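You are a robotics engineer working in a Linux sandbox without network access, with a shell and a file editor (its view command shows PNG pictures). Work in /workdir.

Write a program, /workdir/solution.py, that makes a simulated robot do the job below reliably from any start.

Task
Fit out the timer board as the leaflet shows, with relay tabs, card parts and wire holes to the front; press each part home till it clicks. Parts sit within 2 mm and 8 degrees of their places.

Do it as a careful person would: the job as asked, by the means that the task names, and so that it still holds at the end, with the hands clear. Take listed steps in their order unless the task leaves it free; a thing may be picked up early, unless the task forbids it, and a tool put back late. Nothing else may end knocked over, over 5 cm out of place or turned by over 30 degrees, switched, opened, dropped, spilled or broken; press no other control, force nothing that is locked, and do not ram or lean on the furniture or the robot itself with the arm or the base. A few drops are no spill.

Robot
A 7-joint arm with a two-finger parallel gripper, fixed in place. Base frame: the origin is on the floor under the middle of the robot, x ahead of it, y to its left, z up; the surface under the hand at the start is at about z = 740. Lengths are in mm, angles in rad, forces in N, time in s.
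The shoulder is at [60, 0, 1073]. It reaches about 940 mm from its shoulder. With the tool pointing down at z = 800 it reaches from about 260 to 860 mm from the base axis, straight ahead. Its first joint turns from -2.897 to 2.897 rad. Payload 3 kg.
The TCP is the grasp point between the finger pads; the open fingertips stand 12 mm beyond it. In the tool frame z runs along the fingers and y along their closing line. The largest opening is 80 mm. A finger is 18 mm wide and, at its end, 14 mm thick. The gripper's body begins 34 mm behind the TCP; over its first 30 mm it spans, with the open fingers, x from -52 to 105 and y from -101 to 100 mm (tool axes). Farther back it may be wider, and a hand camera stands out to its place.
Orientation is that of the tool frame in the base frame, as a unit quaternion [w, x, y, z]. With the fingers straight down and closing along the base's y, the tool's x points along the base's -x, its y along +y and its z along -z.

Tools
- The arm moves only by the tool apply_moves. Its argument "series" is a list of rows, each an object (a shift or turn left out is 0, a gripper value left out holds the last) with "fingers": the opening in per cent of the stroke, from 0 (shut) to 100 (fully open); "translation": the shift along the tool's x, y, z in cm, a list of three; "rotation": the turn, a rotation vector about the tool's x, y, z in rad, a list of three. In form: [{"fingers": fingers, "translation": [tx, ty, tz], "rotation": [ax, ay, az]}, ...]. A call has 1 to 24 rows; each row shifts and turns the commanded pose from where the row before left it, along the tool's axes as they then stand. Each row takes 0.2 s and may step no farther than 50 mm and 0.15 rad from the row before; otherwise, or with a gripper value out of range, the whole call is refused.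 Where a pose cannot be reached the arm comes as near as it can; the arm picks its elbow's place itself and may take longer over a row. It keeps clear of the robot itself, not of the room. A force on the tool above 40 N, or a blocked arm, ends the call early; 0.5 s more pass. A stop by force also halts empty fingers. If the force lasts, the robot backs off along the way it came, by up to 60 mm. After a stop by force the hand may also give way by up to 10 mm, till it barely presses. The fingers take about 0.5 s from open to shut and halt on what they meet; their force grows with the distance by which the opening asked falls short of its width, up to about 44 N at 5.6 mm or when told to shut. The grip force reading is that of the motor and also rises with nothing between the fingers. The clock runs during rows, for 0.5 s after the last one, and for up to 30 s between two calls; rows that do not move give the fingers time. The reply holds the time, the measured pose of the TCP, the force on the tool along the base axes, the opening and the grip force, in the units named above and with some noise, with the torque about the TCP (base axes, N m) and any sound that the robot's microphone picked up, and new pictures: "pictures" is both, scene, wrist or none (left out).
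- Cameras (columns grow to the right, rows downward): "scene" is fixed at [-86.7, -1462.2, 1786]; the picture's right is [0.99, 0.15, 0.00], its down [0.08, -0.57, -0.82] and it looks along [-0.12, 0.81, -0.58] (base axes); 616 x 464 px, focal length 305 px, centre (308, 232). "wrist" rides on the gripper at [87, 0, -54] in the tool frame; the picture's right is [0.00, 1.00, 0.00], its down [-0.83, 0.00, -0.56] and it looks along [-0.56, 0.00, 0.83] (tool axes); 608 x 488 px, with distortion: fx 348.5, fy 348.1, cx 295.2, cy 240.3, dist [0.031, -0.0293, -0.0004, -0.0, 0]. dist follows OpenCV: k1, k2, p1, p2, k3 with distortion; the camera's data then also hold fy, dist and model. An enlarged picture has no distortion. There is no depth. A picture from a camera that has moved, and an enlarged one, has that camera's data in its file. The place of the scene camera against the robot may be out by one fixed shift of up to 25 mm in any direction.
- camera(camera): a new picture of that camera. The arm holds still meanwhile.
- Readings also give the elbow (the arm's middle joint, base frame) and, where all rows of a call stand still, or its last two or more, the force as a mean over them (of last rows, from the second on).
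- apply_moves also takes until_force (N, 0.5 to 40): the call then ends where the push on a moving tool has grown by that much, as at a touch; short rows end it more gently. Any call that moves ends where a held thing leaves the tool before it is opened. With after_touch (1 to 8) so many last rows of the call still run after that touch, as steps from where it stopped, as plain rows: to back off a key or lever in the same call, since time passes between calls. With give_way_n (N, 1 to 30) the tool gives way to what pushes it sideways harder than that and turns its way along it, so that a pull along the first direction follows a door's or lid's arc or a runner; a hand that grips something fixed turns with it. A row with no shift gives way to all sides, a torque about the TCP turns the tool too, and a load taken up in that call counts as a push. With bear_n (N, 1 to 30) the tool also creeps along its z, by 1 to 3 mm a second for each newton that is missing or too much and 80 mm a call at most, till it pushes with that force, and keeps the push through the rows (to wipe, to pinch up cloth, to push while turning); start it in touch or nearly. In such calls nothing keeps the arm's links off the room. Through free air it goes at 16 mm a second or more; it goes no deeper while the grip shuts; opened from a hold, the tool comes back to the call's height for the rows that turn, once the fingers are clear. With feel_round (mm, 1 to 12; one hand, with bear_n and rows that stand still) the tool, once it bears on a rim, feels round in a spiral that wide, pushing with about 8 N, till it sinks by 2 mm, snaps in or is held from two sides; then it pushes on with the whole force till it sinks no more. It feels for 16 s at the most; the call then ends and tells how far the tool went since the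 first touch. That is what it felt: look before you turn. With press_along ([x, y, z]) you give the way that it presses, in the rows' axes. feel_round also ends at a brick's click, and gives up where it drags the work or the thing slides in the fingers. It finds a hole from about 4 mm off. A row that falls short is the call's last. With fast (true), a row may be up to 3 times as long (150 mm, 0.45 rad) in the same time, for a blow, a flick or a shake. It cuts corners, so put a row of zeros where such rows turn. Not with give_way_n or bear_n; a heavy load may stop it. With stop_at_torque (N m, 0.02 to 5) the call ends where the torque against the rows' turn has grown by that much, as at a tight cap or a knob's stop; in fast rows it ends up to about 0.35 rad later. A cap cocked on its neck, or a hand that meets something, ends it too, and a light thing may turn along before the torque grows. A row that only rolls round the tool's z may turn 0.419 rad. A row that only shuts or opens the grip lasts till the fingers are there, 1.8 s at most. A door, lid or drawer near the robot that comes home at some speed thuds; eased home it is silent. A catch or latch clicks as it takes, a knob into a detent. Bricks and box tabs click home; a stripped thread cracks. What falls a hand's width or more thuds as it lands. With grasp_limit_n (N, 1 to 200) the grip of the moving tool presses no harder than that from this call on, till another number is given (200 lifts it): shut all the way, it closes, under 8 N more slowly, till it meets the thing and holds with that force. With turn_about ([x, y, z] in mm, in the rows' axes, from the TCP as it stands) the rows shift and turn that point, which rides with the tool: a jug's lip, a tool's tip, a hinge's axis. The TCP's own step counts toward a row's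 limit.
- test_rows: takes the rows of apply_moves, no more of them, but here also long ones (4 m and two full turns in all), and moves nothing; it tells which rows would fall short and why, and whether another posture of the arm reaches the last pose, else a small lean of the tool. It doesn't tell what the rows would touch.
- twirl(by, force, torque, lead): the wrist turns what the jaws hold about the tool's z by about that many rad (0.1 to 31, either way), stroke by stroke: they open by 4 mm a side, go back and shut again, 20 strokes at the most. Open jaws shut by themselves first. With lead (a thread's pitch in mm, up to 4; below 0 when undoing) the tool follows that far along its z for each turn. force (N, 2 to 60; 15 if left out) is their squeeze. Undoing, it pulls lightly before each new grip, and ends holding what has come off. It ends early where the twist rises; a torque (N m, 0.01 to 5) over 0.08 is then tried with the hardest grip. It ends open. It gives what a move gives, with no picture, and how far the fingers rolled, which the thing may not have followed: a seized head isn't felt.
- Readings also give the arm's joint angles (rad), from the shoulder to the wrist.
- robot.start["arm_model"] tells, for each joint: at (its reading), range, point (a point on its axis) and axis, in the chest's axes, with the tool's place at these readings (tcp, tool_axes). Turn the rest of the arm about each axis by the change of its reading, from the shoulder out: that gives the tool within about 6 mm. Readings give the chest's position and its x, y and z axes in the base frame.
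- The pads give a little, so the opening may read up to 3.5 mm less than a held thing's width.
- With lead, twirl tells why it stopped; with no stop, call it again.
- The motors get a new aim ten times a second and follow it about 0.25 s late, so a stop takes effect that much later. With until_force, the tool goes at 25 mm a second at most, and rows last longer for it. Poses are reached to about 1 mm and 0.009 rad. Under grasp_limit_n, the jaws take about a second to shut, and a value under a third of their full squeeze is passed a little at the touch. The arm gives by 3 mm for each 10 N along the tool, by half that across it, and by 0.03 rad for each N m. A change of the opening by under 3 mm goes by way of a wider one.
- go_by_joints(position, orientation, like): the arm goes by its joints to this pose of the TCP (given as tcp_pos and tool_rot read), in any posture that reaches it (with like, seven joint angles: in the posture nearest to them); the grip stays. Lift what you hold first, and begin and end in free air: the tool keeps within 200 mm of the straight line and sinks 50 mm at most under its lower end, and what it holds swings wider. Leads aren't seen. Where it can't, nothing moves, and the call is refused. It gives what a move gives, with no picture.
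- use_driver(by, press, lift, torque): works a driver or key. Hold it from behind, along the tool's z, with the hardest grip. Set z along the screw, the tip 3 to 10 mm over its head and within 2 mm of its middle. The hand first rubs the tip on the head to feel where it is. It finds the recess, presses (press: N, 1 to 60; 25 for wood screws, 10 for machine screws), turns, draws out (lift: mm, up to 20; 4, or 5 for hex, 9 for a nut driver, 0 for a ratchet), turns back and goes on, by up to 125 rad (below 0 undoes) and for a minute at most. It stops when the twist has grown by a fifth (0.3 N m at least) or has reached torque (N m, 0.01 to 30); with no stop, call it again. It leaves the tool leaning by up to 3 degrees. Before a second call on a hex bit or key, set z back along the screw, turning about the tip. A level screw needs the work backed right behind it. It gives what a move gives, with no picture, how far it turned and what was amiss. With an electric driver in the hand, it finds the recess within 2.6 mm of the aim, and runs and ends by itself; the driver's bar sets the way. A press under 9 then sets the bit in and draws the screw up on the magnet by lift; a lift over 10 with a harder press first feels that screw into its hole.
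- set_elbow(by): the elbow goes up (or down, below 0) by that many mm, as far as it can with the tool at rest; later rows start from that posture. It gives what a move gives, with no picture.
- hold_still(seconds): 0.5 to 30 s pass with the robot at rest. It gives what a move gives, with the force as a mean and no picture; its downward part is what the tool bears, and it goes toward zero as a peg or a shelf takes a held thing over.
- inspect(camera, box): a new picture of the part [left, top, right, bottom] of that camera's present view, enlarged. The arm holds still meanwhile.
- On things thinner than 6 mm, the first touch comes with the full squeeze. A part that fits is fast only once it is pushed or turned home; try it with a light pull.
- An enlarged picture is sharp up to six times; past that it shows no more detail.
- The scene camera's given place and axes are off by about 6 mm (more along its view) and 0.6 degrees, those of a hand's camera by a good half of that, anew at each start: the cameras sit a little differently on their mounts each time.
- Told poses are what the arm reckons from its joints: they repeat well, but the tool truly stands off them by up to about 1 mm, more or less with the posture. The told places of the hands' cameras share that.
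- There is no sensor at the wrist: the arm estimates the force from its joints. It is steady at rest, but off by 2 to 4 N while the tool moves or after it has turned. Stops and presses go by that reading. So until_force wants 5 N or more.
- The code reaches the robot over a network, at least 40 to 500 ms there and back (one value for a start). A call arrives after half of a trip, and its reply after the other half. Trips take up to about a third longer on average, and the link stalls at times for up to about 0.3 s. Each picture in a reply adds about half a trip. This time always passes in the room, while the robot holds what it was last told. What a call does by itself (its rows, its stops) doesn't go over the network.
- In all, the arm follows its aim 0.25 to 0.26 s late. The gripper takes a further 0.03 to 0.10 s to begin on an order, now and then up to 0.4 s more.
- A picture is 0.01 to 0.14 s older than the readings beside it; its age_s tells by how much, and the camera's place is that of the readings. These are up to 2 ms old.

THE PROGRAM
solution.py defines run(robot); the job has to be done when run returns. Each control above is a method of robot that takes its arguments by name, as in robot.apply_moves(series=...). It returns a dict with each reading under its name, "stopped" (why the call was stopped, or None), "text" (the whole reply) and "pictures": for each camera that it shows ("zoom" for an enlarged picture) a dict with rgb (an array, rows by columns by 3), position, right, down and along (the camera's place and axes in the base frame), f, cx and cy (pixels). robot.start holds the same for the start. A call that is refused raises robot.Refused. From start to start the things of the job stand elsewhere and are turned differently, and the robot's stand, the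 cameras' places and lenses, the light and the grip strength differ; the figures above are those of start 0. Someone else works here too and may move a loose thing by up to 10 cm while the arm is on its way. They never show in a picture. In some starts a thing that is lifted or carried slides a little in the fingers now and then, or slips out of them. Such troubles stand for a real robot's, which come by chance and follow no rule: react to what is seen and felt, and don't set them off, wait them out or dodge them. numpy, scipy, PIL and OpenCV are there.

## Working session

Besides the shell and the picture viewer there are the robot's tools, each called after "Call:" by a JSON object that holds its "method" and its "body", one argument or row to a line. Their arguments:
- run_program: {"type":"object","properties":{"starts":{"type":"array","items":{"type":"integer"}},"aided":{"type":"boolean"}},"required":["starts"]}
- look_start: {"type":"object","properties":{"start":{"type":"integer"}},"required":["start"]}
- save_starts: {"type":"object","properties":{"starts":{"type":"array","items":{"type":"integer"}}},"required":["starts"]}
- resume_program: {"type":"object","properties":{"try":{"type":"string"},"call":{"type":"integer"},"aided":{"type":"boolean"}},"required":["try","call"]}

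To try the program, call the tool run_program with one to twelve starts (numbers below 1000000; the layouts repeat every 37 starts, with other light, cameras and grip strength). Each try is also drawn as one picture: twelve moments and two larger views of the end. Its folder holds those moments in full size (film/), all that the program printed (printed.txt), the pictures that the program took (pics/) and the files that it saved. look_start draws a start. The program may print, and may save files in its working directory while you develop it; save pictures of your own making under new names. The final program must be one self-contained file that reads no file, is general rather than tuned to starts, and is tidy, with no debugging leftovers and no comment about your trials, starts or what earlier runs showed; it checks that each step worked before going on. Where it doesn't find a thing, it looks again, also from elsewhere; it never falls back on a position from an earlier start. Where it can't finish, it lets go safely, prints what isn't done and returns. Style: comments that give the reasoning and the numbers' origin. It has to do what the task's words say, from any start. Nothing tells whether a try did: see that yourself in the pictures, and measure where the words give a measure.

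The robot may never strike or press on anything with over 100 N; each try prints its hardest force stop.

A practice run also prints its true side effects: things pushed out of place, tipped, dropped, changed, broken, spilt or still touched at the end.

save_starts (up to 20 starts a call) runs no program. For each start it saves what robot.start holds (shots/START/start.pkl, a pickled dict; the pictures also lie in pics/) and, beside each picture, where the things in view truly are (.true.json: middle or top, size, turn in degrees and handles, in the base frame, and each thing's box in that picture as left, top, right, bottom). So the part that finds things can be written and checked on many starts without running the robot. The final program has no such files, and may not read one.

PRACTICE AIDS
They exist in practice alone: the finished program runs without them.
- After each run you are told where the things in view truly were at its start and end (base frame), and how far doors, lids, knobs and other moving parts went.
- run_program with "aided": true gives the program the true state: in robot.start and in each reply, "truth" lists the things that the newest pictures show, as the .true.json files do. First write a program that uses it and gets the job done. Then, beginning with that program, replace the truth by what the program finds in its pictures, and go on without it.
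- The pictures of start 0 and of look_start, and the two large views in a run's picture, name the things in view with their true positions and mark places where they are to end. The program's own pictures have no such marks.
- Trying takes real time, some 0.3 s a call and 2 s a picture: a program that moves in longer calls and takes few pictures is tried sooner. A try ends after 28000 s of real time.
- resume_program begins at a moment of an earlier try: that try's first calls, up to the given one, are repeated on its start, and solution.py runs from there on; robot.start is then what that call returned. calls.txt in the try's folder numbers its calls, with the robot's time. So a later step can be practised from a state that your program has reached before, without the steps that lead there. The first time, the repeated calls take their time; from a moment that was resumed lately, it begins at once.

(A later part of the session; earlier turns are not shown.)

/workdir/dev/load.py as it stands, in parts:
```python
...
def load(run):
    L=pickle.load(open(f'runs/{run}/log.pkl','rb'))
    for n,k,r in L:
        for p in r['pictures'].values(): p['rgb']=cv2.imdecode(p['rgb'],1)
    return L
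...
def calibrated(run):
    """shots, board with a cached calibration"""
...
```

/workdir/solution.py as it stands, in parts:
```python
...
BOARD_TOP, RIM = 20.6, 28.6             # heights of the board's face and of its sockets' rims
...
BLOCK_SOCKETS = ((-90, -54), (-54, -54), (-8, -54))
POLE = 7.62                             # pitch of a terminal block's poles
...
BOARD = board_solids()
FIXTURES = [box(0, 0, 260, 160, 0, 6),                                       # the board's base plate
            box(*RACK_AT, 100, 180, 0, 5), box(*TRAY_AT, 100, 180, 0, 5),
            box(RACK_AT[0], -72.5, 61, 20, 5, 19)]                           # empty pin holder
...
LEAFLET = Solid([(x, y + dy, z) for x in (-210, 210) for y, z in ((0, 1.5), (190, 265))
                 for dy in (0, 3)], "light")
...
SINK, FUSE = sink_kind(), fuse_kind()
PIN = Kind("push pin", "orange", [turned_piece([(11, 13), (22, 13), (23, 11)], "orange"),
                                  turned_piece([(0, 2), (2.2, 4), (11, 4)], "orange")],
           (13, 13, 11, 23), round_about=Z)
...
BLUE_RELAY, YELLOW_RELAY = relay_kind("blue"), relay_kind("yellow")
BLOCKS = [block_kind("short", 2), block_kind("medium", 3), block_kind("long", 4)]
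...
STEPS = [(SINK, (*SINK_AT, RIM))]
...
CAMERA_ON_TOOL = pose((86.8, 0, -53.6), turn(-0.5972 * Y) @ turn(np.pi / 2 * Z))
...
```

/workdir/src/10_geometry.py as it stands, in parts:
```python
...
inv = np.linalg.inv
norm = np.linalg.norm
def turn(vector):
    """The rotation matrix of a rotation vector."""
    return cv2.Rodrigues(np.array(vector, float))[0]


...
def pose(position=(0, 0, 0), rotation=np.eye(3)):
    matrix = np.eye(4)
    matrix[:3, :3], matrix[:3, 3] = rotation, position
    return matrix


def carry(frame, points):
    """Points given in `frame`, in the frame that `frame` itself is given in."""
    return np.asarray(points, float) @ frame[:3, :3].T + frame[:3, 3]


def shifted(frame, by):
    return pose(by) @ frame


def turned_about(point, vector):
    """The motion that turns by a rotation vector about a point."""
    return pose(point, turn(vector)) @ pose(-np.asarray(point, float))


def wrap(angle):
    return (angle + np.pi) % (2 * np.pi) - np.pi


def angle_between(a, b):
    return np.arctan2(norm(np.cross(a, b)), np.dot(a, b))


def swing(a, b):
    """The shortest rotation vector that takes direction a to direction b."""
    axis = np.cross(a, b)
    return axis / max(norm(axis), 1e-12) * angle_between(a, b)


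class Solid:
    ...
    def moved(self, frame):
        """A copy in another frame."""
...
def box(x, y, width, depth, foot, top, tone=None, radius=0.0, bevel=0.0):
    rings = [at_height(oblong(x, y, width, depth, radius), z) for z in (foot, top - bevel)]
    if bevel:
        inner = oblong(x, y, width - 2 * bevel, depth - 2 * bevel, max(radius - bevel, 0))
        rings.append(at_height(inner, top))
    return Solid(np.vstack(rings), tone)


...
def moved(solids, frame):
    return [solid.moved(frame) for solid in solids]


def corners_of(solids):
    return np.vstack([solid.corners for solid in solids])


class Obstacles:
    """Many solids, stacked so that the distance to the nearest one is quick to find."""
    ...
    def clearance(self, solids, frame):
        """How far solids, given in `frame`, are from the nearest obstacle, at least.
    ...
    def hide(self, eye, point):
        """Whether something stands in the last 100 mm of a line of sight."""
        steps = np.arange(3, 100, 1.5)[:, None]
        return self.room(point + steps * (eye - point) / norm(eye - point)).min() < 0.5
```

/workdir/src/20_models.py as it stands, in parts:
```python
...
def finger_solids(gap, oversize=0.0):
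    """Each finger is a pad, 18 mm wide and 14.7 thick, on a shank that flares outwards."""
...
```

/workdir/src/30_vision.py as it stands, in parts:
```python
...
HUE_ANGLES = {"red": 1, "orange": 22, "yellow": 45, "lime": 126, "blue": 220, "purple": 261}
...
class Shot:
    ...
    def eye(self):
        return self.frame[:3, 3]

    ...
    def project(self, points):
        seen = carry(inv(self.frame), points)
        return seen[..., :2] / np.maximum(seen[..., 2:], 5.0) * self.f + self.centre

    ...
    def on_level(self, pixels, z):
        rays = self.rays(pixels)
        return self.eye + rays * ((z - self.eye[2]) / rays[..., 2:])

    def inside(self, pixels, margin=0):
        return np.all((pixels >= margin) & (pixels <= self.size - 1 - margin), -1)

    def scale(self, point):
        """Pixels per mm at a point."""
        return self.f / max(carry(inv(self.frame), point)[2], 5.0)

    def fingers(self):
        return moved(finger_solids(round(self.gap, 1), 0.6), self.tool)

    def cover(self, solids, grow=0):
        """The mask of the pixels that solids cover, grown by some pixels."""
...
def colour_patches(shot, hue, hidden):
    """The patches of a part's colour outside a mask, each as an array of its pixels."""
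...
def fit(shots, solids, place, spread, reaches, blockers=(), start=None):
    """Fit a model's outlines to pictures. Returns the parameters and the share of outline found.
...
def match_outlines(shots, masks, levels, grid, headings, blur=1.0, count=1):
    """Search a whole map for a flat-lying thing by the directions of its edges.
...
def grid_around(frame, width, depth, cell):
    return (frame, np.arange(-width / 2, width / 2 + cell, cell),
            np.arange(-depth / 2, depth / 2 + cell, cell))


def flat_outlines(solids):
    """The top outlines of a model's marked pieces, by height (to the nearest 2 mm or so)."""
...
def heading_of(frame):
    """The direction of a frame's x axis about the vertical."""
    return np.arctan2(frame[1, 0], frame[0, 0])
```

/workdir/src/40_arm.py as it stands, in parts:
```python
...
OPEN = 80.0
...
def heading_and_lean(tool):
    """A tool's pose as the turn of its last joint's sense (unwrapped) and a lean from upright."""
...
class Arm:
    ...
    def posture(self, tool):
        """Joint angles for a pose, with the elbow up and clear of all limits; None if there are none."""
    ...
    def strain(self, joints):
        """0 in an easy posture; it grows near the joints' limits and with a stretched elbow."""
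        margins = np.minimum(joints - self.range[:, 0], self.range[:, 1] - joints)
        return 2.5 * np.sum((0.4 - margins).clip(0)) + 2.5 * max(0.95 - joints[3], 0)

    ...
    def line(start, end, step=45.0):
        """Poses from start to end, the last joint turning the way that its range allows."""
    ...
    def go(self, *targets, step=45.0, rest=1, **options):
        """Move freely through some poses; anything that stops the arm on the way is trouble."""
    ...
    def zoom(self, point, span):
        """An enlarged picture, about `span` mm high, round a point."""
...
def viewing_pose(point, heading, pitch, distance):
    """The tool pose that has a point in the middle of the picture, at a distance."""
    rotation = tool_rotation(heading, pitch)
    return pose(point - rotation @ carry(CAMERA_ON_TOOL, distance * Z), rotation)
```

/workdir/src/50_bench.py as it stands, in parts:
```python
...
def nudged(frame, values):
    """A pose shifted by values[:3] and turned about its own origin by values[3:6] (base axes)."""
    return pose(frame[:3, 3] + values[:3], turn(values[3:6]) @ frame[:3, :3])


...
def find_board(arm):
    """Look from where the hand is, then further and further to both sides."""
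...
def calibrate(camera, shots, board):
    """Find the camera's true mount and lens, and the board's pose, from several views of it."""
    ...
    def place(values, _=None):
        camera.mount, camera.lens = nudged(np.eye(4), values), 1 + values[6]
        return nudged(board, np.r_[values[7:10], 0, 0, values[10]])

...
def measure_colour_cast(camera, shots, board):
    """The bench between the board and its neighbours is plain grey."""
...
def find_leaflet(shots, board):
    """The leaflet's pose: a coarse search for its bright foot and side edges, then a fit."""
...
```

```bash
cd /workdir; cat > src/60_scene.py <<'E'


# ---------------------------------------------------------------------------------------------
# The scene: what is where, moving through it, and finding the parts in it
# ---------------------------------------------------------------------------------------------
# The six ways to rest on a face, upright first.
ATTITUDES = [turn(np.pi / 2 * axis) for axis in (0 * X, X, -X, Y, -Y, 2 * X)]
RESTING = np.array([turn(yaw * Z) @ face for face in ATTITUDES for yaw in np.radians(np.arange(0, 360, 10))])
ASKEW = Rotation.random(3000, random_state=1).as_matrix()


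class Part:
    def __init__(self, kind, frame):
        self.kind, self.frame, self.seated = kind, frame, False

    @property
    def solids(self):
        return moved(self.kind.solids, self.frame)

    @property
    def middle(self):
        return carry(self.frame, self.kind.middle)


def levelled(kind, frame):
    """Of a round part's equal poses, the one whose y axis is level."""
    if kind.round_about is None:
        return frame
    axis = frame[:3, :3] @ kind.round_about
    across = np.cross(Z, axis)
    if norm(across) < 0.05:
        return frame
    spin = swing(frame[:3, 1], across * np.sign(across @ frame[:3, 1] or 1))
    return turned_about(carry(frame, kind.middle), spin) @ frame


def refine(shots, kind, frame, spread, reaches, blockers):
    """Fit a part's pose, from a guess and how far off (three shifts, three turns) that may be."""
    centred, back = frame @ pose(kind.middle), pose(-kind.middle)
    values, share = fit(shots, kind.solids, lambda v, _: nudged(centred, v) @ back, spread, reaches, blockers)
    return share, nudged(centred, values) @ back


def triangulate(shots, pixels):
    """The point nearest to one ray of each shot."""
    rays = [shot.rays(pixel) for shot, pixel in zip(shots, pixels)]
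    across = [np.eye(3) - np.outer(ray, ray) / (ray @ ray) for ray in rays]
    return np.linalg.solve(sum(across), sum(a @ shot.eye for a, shot in zip(across, shots)))


def silhouette_guesses(shots, patches, kinds, rotations, count):
    """The kinds and poses whose silhouettes reach as far as the patches do, in 16 directions."""
    centre = triangulate(shots, [patch.mean(0) for patch in patches])
    compass = np.array([(np.cos(a), np.sin(a)) for a in np.arange(16) * np.pi / 8])
    walls, heights = [], []             # planes through the eye that touch a patch
    for shot, patch in zip(shots, patches):
        reach = ((patch - shot.centre) @ compass.T).max(0) + 0.5
        normals = np.c_[compass, -reach / shot.f] @ shot.frame[:3, :3].T
        walls.append(normals / norm(normals, axis=1, keepdims=True))
        heights.append(walls[-1] @ (shot.eye - centre))
    walls, heights, guesses = np.vstack(walls), np.concatenate(heights), []
    for kind in kinds:
        corners = corners_of([solid for solid in kind.solids if solid.tone == kind.hue]) - kind.middle
        gaps = heights - np.array([(walls @ rotation @ corners.T).max(1) for rotation in rotations])
        weights = np.ones_like(gaps)
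        for _ in range(4):              # reweighted, as glare or a neighbour may hide one side
            shifts = np.linalg.solve(np.einsum("rw,wi,wj->rij", weights, walls, walls),
                                     ((weights * gaps) @ walls)[..., None])[..., 0]
            misses = gaps - shifts @ walls.T
            weights = 1 / (1 + misses ** 2)
        guesses += [(miss, kind, pose(centre + shift, rotation) @ pose(-kind.middle))
                    for miss, shift, rotation in zip(np.log1p(misses ** 2).mean(1), shifts, rotations)]
    chosen = []
    for _, kind, frame in sorted(guesses, key=lambda guess: guess[0]):
        axes = np.eye(3) if kind.round_about is None else kind.round_about
        if all(kind is not other or norm((frame - known)[:3, :3] @ axes) > 0.6 for other, known in chosen):
            chosen.append((kind, frame))
            if len(chosen) == count:
                break
    return chosen


class Scene:
    def __init__(self, arm):
        self.arm, self.parts, self.unknown = arm, [], []
        self.held, self.in_hand = None, None        # the part in the fingers, and its pose in the tool
        self.board, self.leaflet = find_board(arm), None

    # -- what is where

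    def solids(self, without=()):
        solids = moved(BOARD + FIXTURES + [BENCH], self.board)
        if self.leaflet is not None:
            solids.append(LEAFLET_STAND.moved(self.leaflet))
        for part in self.parts:
            if part is not self.held and part not in without:
                solids += part.solids
        return solids

    def obstacles(self, without=()):
        return Obstacles(self.solids(without))

    def around(self, point, without=()):
        """What may hide something near a point."""
        return [solid for solid in self.solids(without)
                if solid.opaque and np.max(solid.planes @ np.r_[point, 1]) < 70]

    def on_bench(self, point):
        x, y, _ = carry(inv(self.board), point)
        return BENCH_LEFT - 10 < x < BENCH_RIGHT + 10 and BENCH_FRONT - 10 < y < 280

    def missing(self, kind):
        return sum(step[0] is kind for step in STEPS) > sum(part.kind is kind for part in self.parts)

    # -- moving

    def travel(self, target, **options):
        """Up, across and down to a pose, as low as leaves room round the hand and its load."""
        arm, obstacles, bench = self.arm, self.obstacles(), self.board[2, 3]
        hand = HAND + finger_solids(round(max(arm.gap, options.get("opening", 0))))
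        if self.held:
            hand = hand + moved(self.held.kind.solids, self.in_hand)
        corners = corners_of(hand)

        def raised(tool, floor):
            return shifted(tool, max(bench + floor - carry(tool, corners)[:, 2].min(), 0) * Z)

        # 55 mm passes over any loose part, also one that has been moved since it was seen.
        for floor in (55, 85, 120, 160, 210, 280):
            path = [raised(tool, floor) for tool in [arm.aim] + arm.line(arm.aim, target, 20)]
            height = max(tool[2, 3] for tool in path[1:-1] or path) if floor > 55 else 0
            ends = [shifted(tool, max(height - tool[2, 3], 0) * Z) for tool in (path[0], path[-1])]
            if all(obstacles.clearance(hand, tool) > 10 and carry(tool, corners)[:, 2].min() > bench + 50
                   for tool in arm.line(*ends, 20)):
                break
        # Repeating a corner makes the arm pause there, where it would otherwise cut it.
        corners = [tool for end, goal in zip(ends, (arm.aim, target)) for tool in
                   ([end, end] if end[2, 3] > goal[2, 3] + 1 else [end])]
        arm.go(*corners, target, **options)

    def viewpoints(self, point, headings, pitches, distance):
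        """For each heading that allows it, a pose with a free sight of a point."""
        obstacles = self.obstacles([part for part in self.parts if norm(part.middle - point) < 12])
        for heading in headings:
            for pitch in pitches:
                tool = viewing_pose(point, heading, pitch, distance)
                joints = self.arm.posture(tool)
                if (joints is not None and self.arm.strain(joints) < 0.6
                        and obstacles.clearance(HAND + finger_solids(OPEN), tool) > 15
                        and not obstacles.hide(carry(tool, CAMERA_ON_TOOL[:3, 3]), point + 4 * Z)):
                    yield heading, tool
                    break

    def look_at(self, spot, heading, pitch, distance):
        """A picture of a spot (board frame) from about a heading (from straight ahead), or None."""
        ahead = heading_of(self.board) + np.pi / 2
        for _, tool in self.viewpoints(carry(self.board, spot), ahead + heading + np.array([0, 0.3, -0.3]),
                                       pitch - np.array([0, 0.25, 0.5, 0.7]), distance):
            self.travel(tool, picture=True)
            return self.arm.shot
        return None

    # -- finding things

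    def get_bearings(self):
        """Find the leaflet, calibrate the camera on the board, and find what lies about."""
        shots = self.survey(0)
        measure_colour_cast(self.arm.camera, shots, self.board)
        self.leaflet = find_leaflet(shots, self.board)
        close = [self.look_at((0, -5, 35), *view) for view in (
            (-1.3, 0.35, 230), (-0.7, -0.1, 220), (0, 0.5, 210), (0, -0.3, 230), (0.7, 0.1, 195), (1.5, 0.35, 230))]
        self.board = calibrate(self.arm.camera, shots + [shot for shot in close if shot], self.board)
        self.leaflet = find_leaflet(shots, self.board)
        self.take_stock(shots)

    def survey(self, attempt):
        """Three pictures that cover the bench; each attempt sees it from another side."""
        y, heading, pitch = ((10, 0, 0.35), (-20, 1.3, 0.3), (60, 0, 0.1), (-20, -1.2, 0.3))[attempt % 4]
        shots = [self.look_at((x, y, 35), heading, pitch, 390) for x in (-270, 0, 270)]
        return [shot for shot in shots if shot]

    def printed_or_fingers(self, shot):
        """The mask of the fingers and the leaflet's pictures, which begin well above its foot."""
        return shot.cover(shot.fingers() + [LEAFLET.moved(self.leaflet @ pose((0, 12, 10)))], 3)

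    def known(self, shot, hue):
        """The mask of all that is known to show a colour."""
        solids = [solid for part in self.parts if part.kind.hue == hue for solid in part.solids]
        if hue == "lime":
            solids += moved([box(*socket, poles * POLE + 3, 13, BOARD_TOP, RIM)
                             for poles, socket in enumerate(BLOCK_SOCKETS, 2)], self.board)
        hidden = self.printed_or_fingers(shot) | shot.cover(solids, int(2 + 1.5 * shot.scale(self.board[:3, 3])))
        if hue in ("orange", "yellow"):  # the board stands on brass pillars
            hidden |= shot.cover([UNDER_BOARD.moved(self.board)]) & ~shot.cover([BOARD[0].moved(self.board)])
        return hidden

    def take_stock(self, shots):
        """Examine all that survey pictures show and the scene doesn't hold yet."""
        tried = []
        for shot, hue in itertools.product(shots, HUE_ANGLES):
            for patch in sorted(colour_patches(shot, hue, self.known(shot, hue)), key=len, reverse=True):
                spot = shot.on_level(patch.mean(0), self.board[2, 3] + 22)
                explained = self.known(shot, hue)[patch[:, 1], patch[:, 0]].mean() > 0.5
                if (len(patch) / shot.scale(spot) ** 2 > 50 and self.on_bench(spot) and not explained
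                        and shot.inside(patch, 2).all()
                        and not any(hue == other and norm(spot - place) < 20 for other, place in tried)):
                    tried.append((hue, spot))
                    self.examine(spot, [kind for kind in KINDS if kind.hue == hue])
        for kind in (FUSE, SINK):
            for spot in self.metal_spots(shots, kind):
                if self.missing(kind) and all(norm(part.middle - spot) > 15 for part in self.parts):
                    self.examine(spot, [kind])

    def metal_spots(self, shots, kind):
        """Where a part without a colour may be, the likeliest first."""
        if kind is FUSE:
            yield from carry(self.board, np.array(FUSE_NESTS) + kind.middle)
        if self.missing(kind):
            others = [solid for part in self.parts for solid in part.solids]
            masks = [~self.printed_or_fingers(shot) & ~shot.cover(others, 2) for shot in shots]
            found = []
            for level, size in ((2, (840, 480)), (BOARD_TOP + 5, (250, 170))):      # bench and trays; board
                grid = grid_around(self.board @ pose((0, 0, level)), *size, 1.5)
                found += match_outlines(shots, masks, flat_outlines(kind.solids), grid,
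                                        np.radians(np.arange(0, 180, 6)), count=3)
            for _, frame in sorted(found, key=lambda place: -place[0])[:4]:
                yield carry(frame, kind.middle)

    def examine(self, spot, kinds):
        """Look closely at a spot from two sides, and add the part there to the scene."""
        hue, best, used = kinds[0].hue, (0, None, None), []
        span = 50 + max(kind.size for kind in kinds) * 0.9
        now = heading_and_lean(self.arm.aim)[0]
        headings = sorted(np.arange(16) * np.pi / 8, key=lambda heading: abs(wrap(heading - now)))
        views, shots, patches = list(self.viewpoints(spot, headings, (0.1, -0.2, 0.4, -0.4), 210)), [], []
        for _ in range(4):
            heading = next((h for h, _ in views if all(abs(wrap(h - other)) > 1.1 for other in used[-1:])
                            and all(abs(wrap(h - other)) > 0.5 for other in used)), None)
            if heading is None:
                break
            used.append(heading)
            self.travel(dict(views)[heading])
            shot = self.arm.zoom(spot, span)
            if hue:
                near = [patch for patch in colour_patches(shot, hue, self.known(shot, hue))
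                        if len(patch) / shot.scale(spot) ** 2 > 35]
                if not near and not shots and len(used) > 1:
                    break
                if not near:
                    continue
                patches.append(min(near, key=lambda patch: norm(patch.mean(0) - shot.project(spot))))
            shots.append(shot)
            if len(shots) > 1:
                best = max(best, self.recognise(shots[-2:], patches[-2:], spot, kinds), key=lambda b: b[0])
                if best[0] > 0.62 or best[0] < 0.3 and not hue:
                    break
        share, kind, frame = best
        if share < 0.45:
            return None
        part = Part(kind, levelled(kind, frame))
        self.parts = [other for other in self.parts if other.seated or norm(other.middle - part.middle) > 8]
        self.parts.append(part)
        return part

    def recognise(self, shots, patches, spot, kinds):
        """The best match to two close pictures: its share of outline found, its kind and its pose."""
        blockers, best = self.around(spot), (0, None, None)
        for rotations in (RESTING, ASKEW):
            if patches:
                guesses = silhouette_guesses(shots, patches, kinds, rotations, 8)
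            else:
                guesses = self.outline_guesses(shots, spot, kinds[0], rotations is ASKEW)
            tries = [(*refine(shots, kind, frame, [2, 2, 2, 0.15, 0.15, 0.15], (2.5, 1.2, 0.6), blockers), kind)
                     for kind, frame in guesses]
            for _, frame, kind in sorted(tries, key=lambda t: -t[0])[:3]:
                share, frame = refine(shots, kind, frame, [1, 1, 1, 0.1, 0.1, 0.1], (1, 0.6, 0.4, 0.4), blockers)
                best = max(best, (share, kind, frame), key=lambda b: b[0])
            if best[0] > 0.62:
                break
        return best

    def outline_guesses(self, shots, spot, kind, askew):
        """Poses that match a metal part's outlines, at the heights that it may rest on."""
        found = []
        for level in ((15, 20, 25, 30) if askew else (0, 5, 10)):
            ground = pose((*spot[:2], self.board[2, 3] + level))
            found += match_outlines(shots, [~shot.cover(shot.fingers(), 4) for shot in shots],
                                    flat_outlines(kind.solids), grid_around(ground, 130, 130, 0.8),
                                    np.radians(np.arange(0, 180, 4)))
        return [(kind, frame) for _, frame in found]
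E
cat > tmp/v.py <<'E'
exec(open('dev/load.py').read())
ims=[]
for s in (0,16,18,35):
    a,S,board=calibrated(f'007_start{s}')
    sc=Scene.__new__(Scene); sc.arm=a; sc.parts=[]; sc.held=None; sc.board=board
    sv=[x for x in S if x.tag=='survey']; sc.leaflet=find_leaflet(sv,board)
    t=time.time(); print(s,'sink spots',[carry(inv(board),p).round() for p in sc.metal_spots(sv,SINK)],round(time.time()-t,1))
    C=[x for x in S if isinstance(x.tag,tuple)]
    for x,y in zip(C,C[1:]):
        if x.tag[1]!=y.tag[1]: continue
        T=x.tag[3]; spot=np.array(T['centre']); n=T['name']
        kinds=[PIN] if 'pin' in n else BLOCKS if 'term' in n else [SINK] if 'sink' in n else [YELLOW_RELAY]; hue=kinds[0].hue
        P=[min([p for p in colour_patches(z,hue,sc.known(z,hue)) if len(p)/z.scale(spot)**2>35],key=lambda p:norm(p.mean(0)-z.project(spot))) for z in (x,y)] if hue else []
        t=time.time(); sh,k,F=sc.recognise([x,y],P,spot,kinds)
        flip=refine([x,y],k,F@turned_about((0,0,0),np.pi*Z),[1,1,1,.1,.1,.1],(1,.6,.4,.4),sc.around(spot))[0]
        print('  ',n[:12],'|',k.name[:10],round(sh,2),'flip',round(flip,2),(carry(F,k.middle)-spot).round(1),'yaw',round(np.degrees(heading_of(F))),T['yaw'],'tilt',round(np.degrees(angle_between(F[:3,2],Z)),1),T['tilt'],round(time.time()-t,1))
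E
./py tmp/v.py
```

```text
0 sink spots [array([  75., -146.,   15.]), array([71., 51., 38.]), array([-4., 63., 15.]), array([74., 63., 15.])] 2.5
   long termina | long termi 0.79 flip 0.31 [ 0.6 -0.1  1.7] yaw 55 55.0 tilt 0.8 0 0.7
   medium termi | medium ter 0.76 flip 0.45 [ 0.1 -0.2  1.5] yaw -112 -112.0 tilt 0.9 0 0.6
   short termin | short term 0.72 flip 0.37 [ 0.4 -0.2  1.9] yaw 95 95.0 tilt 1.0 0 0.6
   finned heat  | heat sink 0.84 flip 0.84 [-0.1  0.7  1.1] yaw 29 29.0 tilt 0.1 0 2.5
   yellow relay | yellow rel 0.84 flip 0.65 [-0.7  0.5  0.5] yaw -17 -18.0 tilt 0.6 0 0.4
   orange push  | push pin 0.86 flip 0.87 [0.1 0.9 1.5] yaw 126 135.0 tilt 0.6 0 0.4
   orange push  | push pin 0.91 flip 0.92 [0.1 1.  1.3] yaw 161 -4.0 tilt 0.4 0 0.4
16 sink spots [array([-74.,  63.,  15.]), array([-5., 63., 15.]), array([-74.,  52.,  38.]), array([71., 52., 38.])] 2.3
   finned heat  | heat sink 0.88 flip 0.88 [-1.4  0.3  1.8] yaw 114 113.0 tilt 0.7 0 2.7
   long termina | long termi 0.82 flip 0.49 [-0.3  0.7  1.4] yaw -27 -27.0 tilt 13.9 14 0.7
   short termin | short term 0.74 flip 0.46 [-0.3  0.2  1.4] yaw -142 -142.0 tilt 0.7 0 0.6
   medium termi | medium ter 0.84 flip 0.44 [-0.3  0.9  1.8] yaw 86 86.0 tilt 0.7 0 0.6
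   yellow relay | yellow rel 0.78 flip 0.6 [-1.1  0.2  0.7] yaw 18 18.0 tilt 0.4 0 0.5
   orange push  | push pin 0.92 flip 0.92 [-0.3  0.6  1.6] yaw 50 -137.0 tilt 0.7 0 0.7
   orange push  | push pin 0.94 flip 0.94 [-0.6  0.7  1.8] yaw -82 -50.0 tilt 0.8 0 0.4
18 sink spots [array([ 127., -148.,   15.]), array([-74.,  50.,  38.]), array([-73.,  56.,  15.]), array([70., 52., 38.])] 2.7
   short termin | short term 0.76 flip 0.45 [ 0.1 -0.3  1.9] yaw 52 52.0 tilt 0.3 0 0.5
   medium termi | medium ter 0.79 flip 0.39 [ 0.1 -0.1  1.9] yaw -175 -175.0 tilt 0.6 0 0.6
   long termina | long termi 0.8 flip 0.5 [1.  0.6 1.7] yaw -89 -89.0 tilt 0.8 0 0.7
   finned heat  | heat sink 0.88 flip 0.88 [0.9 0.6 0.6] yaw 34 34.0 tilt 0.1 0 2.3
   yellow relay | yellow rel 0.83 flip 0.83 [0.5 0.  6.4] yaw -19 161.0 tilt 179.8 0 0.3
   orange push  | push pin 0.93 flip 0.93 [0.3 0.3 1.7] yaw -123 46.0 tilt 89.7 90 0.4
   orange push  | push pin 0.98 flip 0.98 [1.  0.1 1.6] yaw -47 -120.0 tilt 0.3 0 0.4
35 sink spots [array([ 101., -123.,   15.]), array([-73.,  56.,  15.]), array([-74.,  52.,  38.]), array([72., 52., 38.])] 2.0
   short termin | short term 0.63 flip 0.44 [-0.8  0.6  0.9] yaw 47 48.0 tilt 91.0 90 0.5
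   medium termi | medium ter 0.76 flip 0.48 [-1.1  1.   1.1] yaw -32 -32.0 tilt 2.1 0 0.5
   long termina | long termi 0.79 flip 0.38 [-0.5  0.7  1.2] yaw 69 69.0 tilt 1.2 0 0.5
   finned heat  | heat sink 0.84 flip 0.84 [-0.2  0.8 -0.2] yaw 5 -175.0 tilt 0.2 0 2.0
   yellow relay | yellow rel 0.89 flip 0.68 [-0.8  0.7  0.2] yaw -12 -12.0 tilt 0.4 0 0.4
   orange push  | push pin 0.91 flip 0.91 [-0.6  0.3  0.7] yaw -151 87.0 tilt 0.5 0 0.3
   orange push  | push pin 0.93 flip 0.93 [-0.8  0.5  1.2] yaw -48 89.0 tilt 179.5 180 0.4
```

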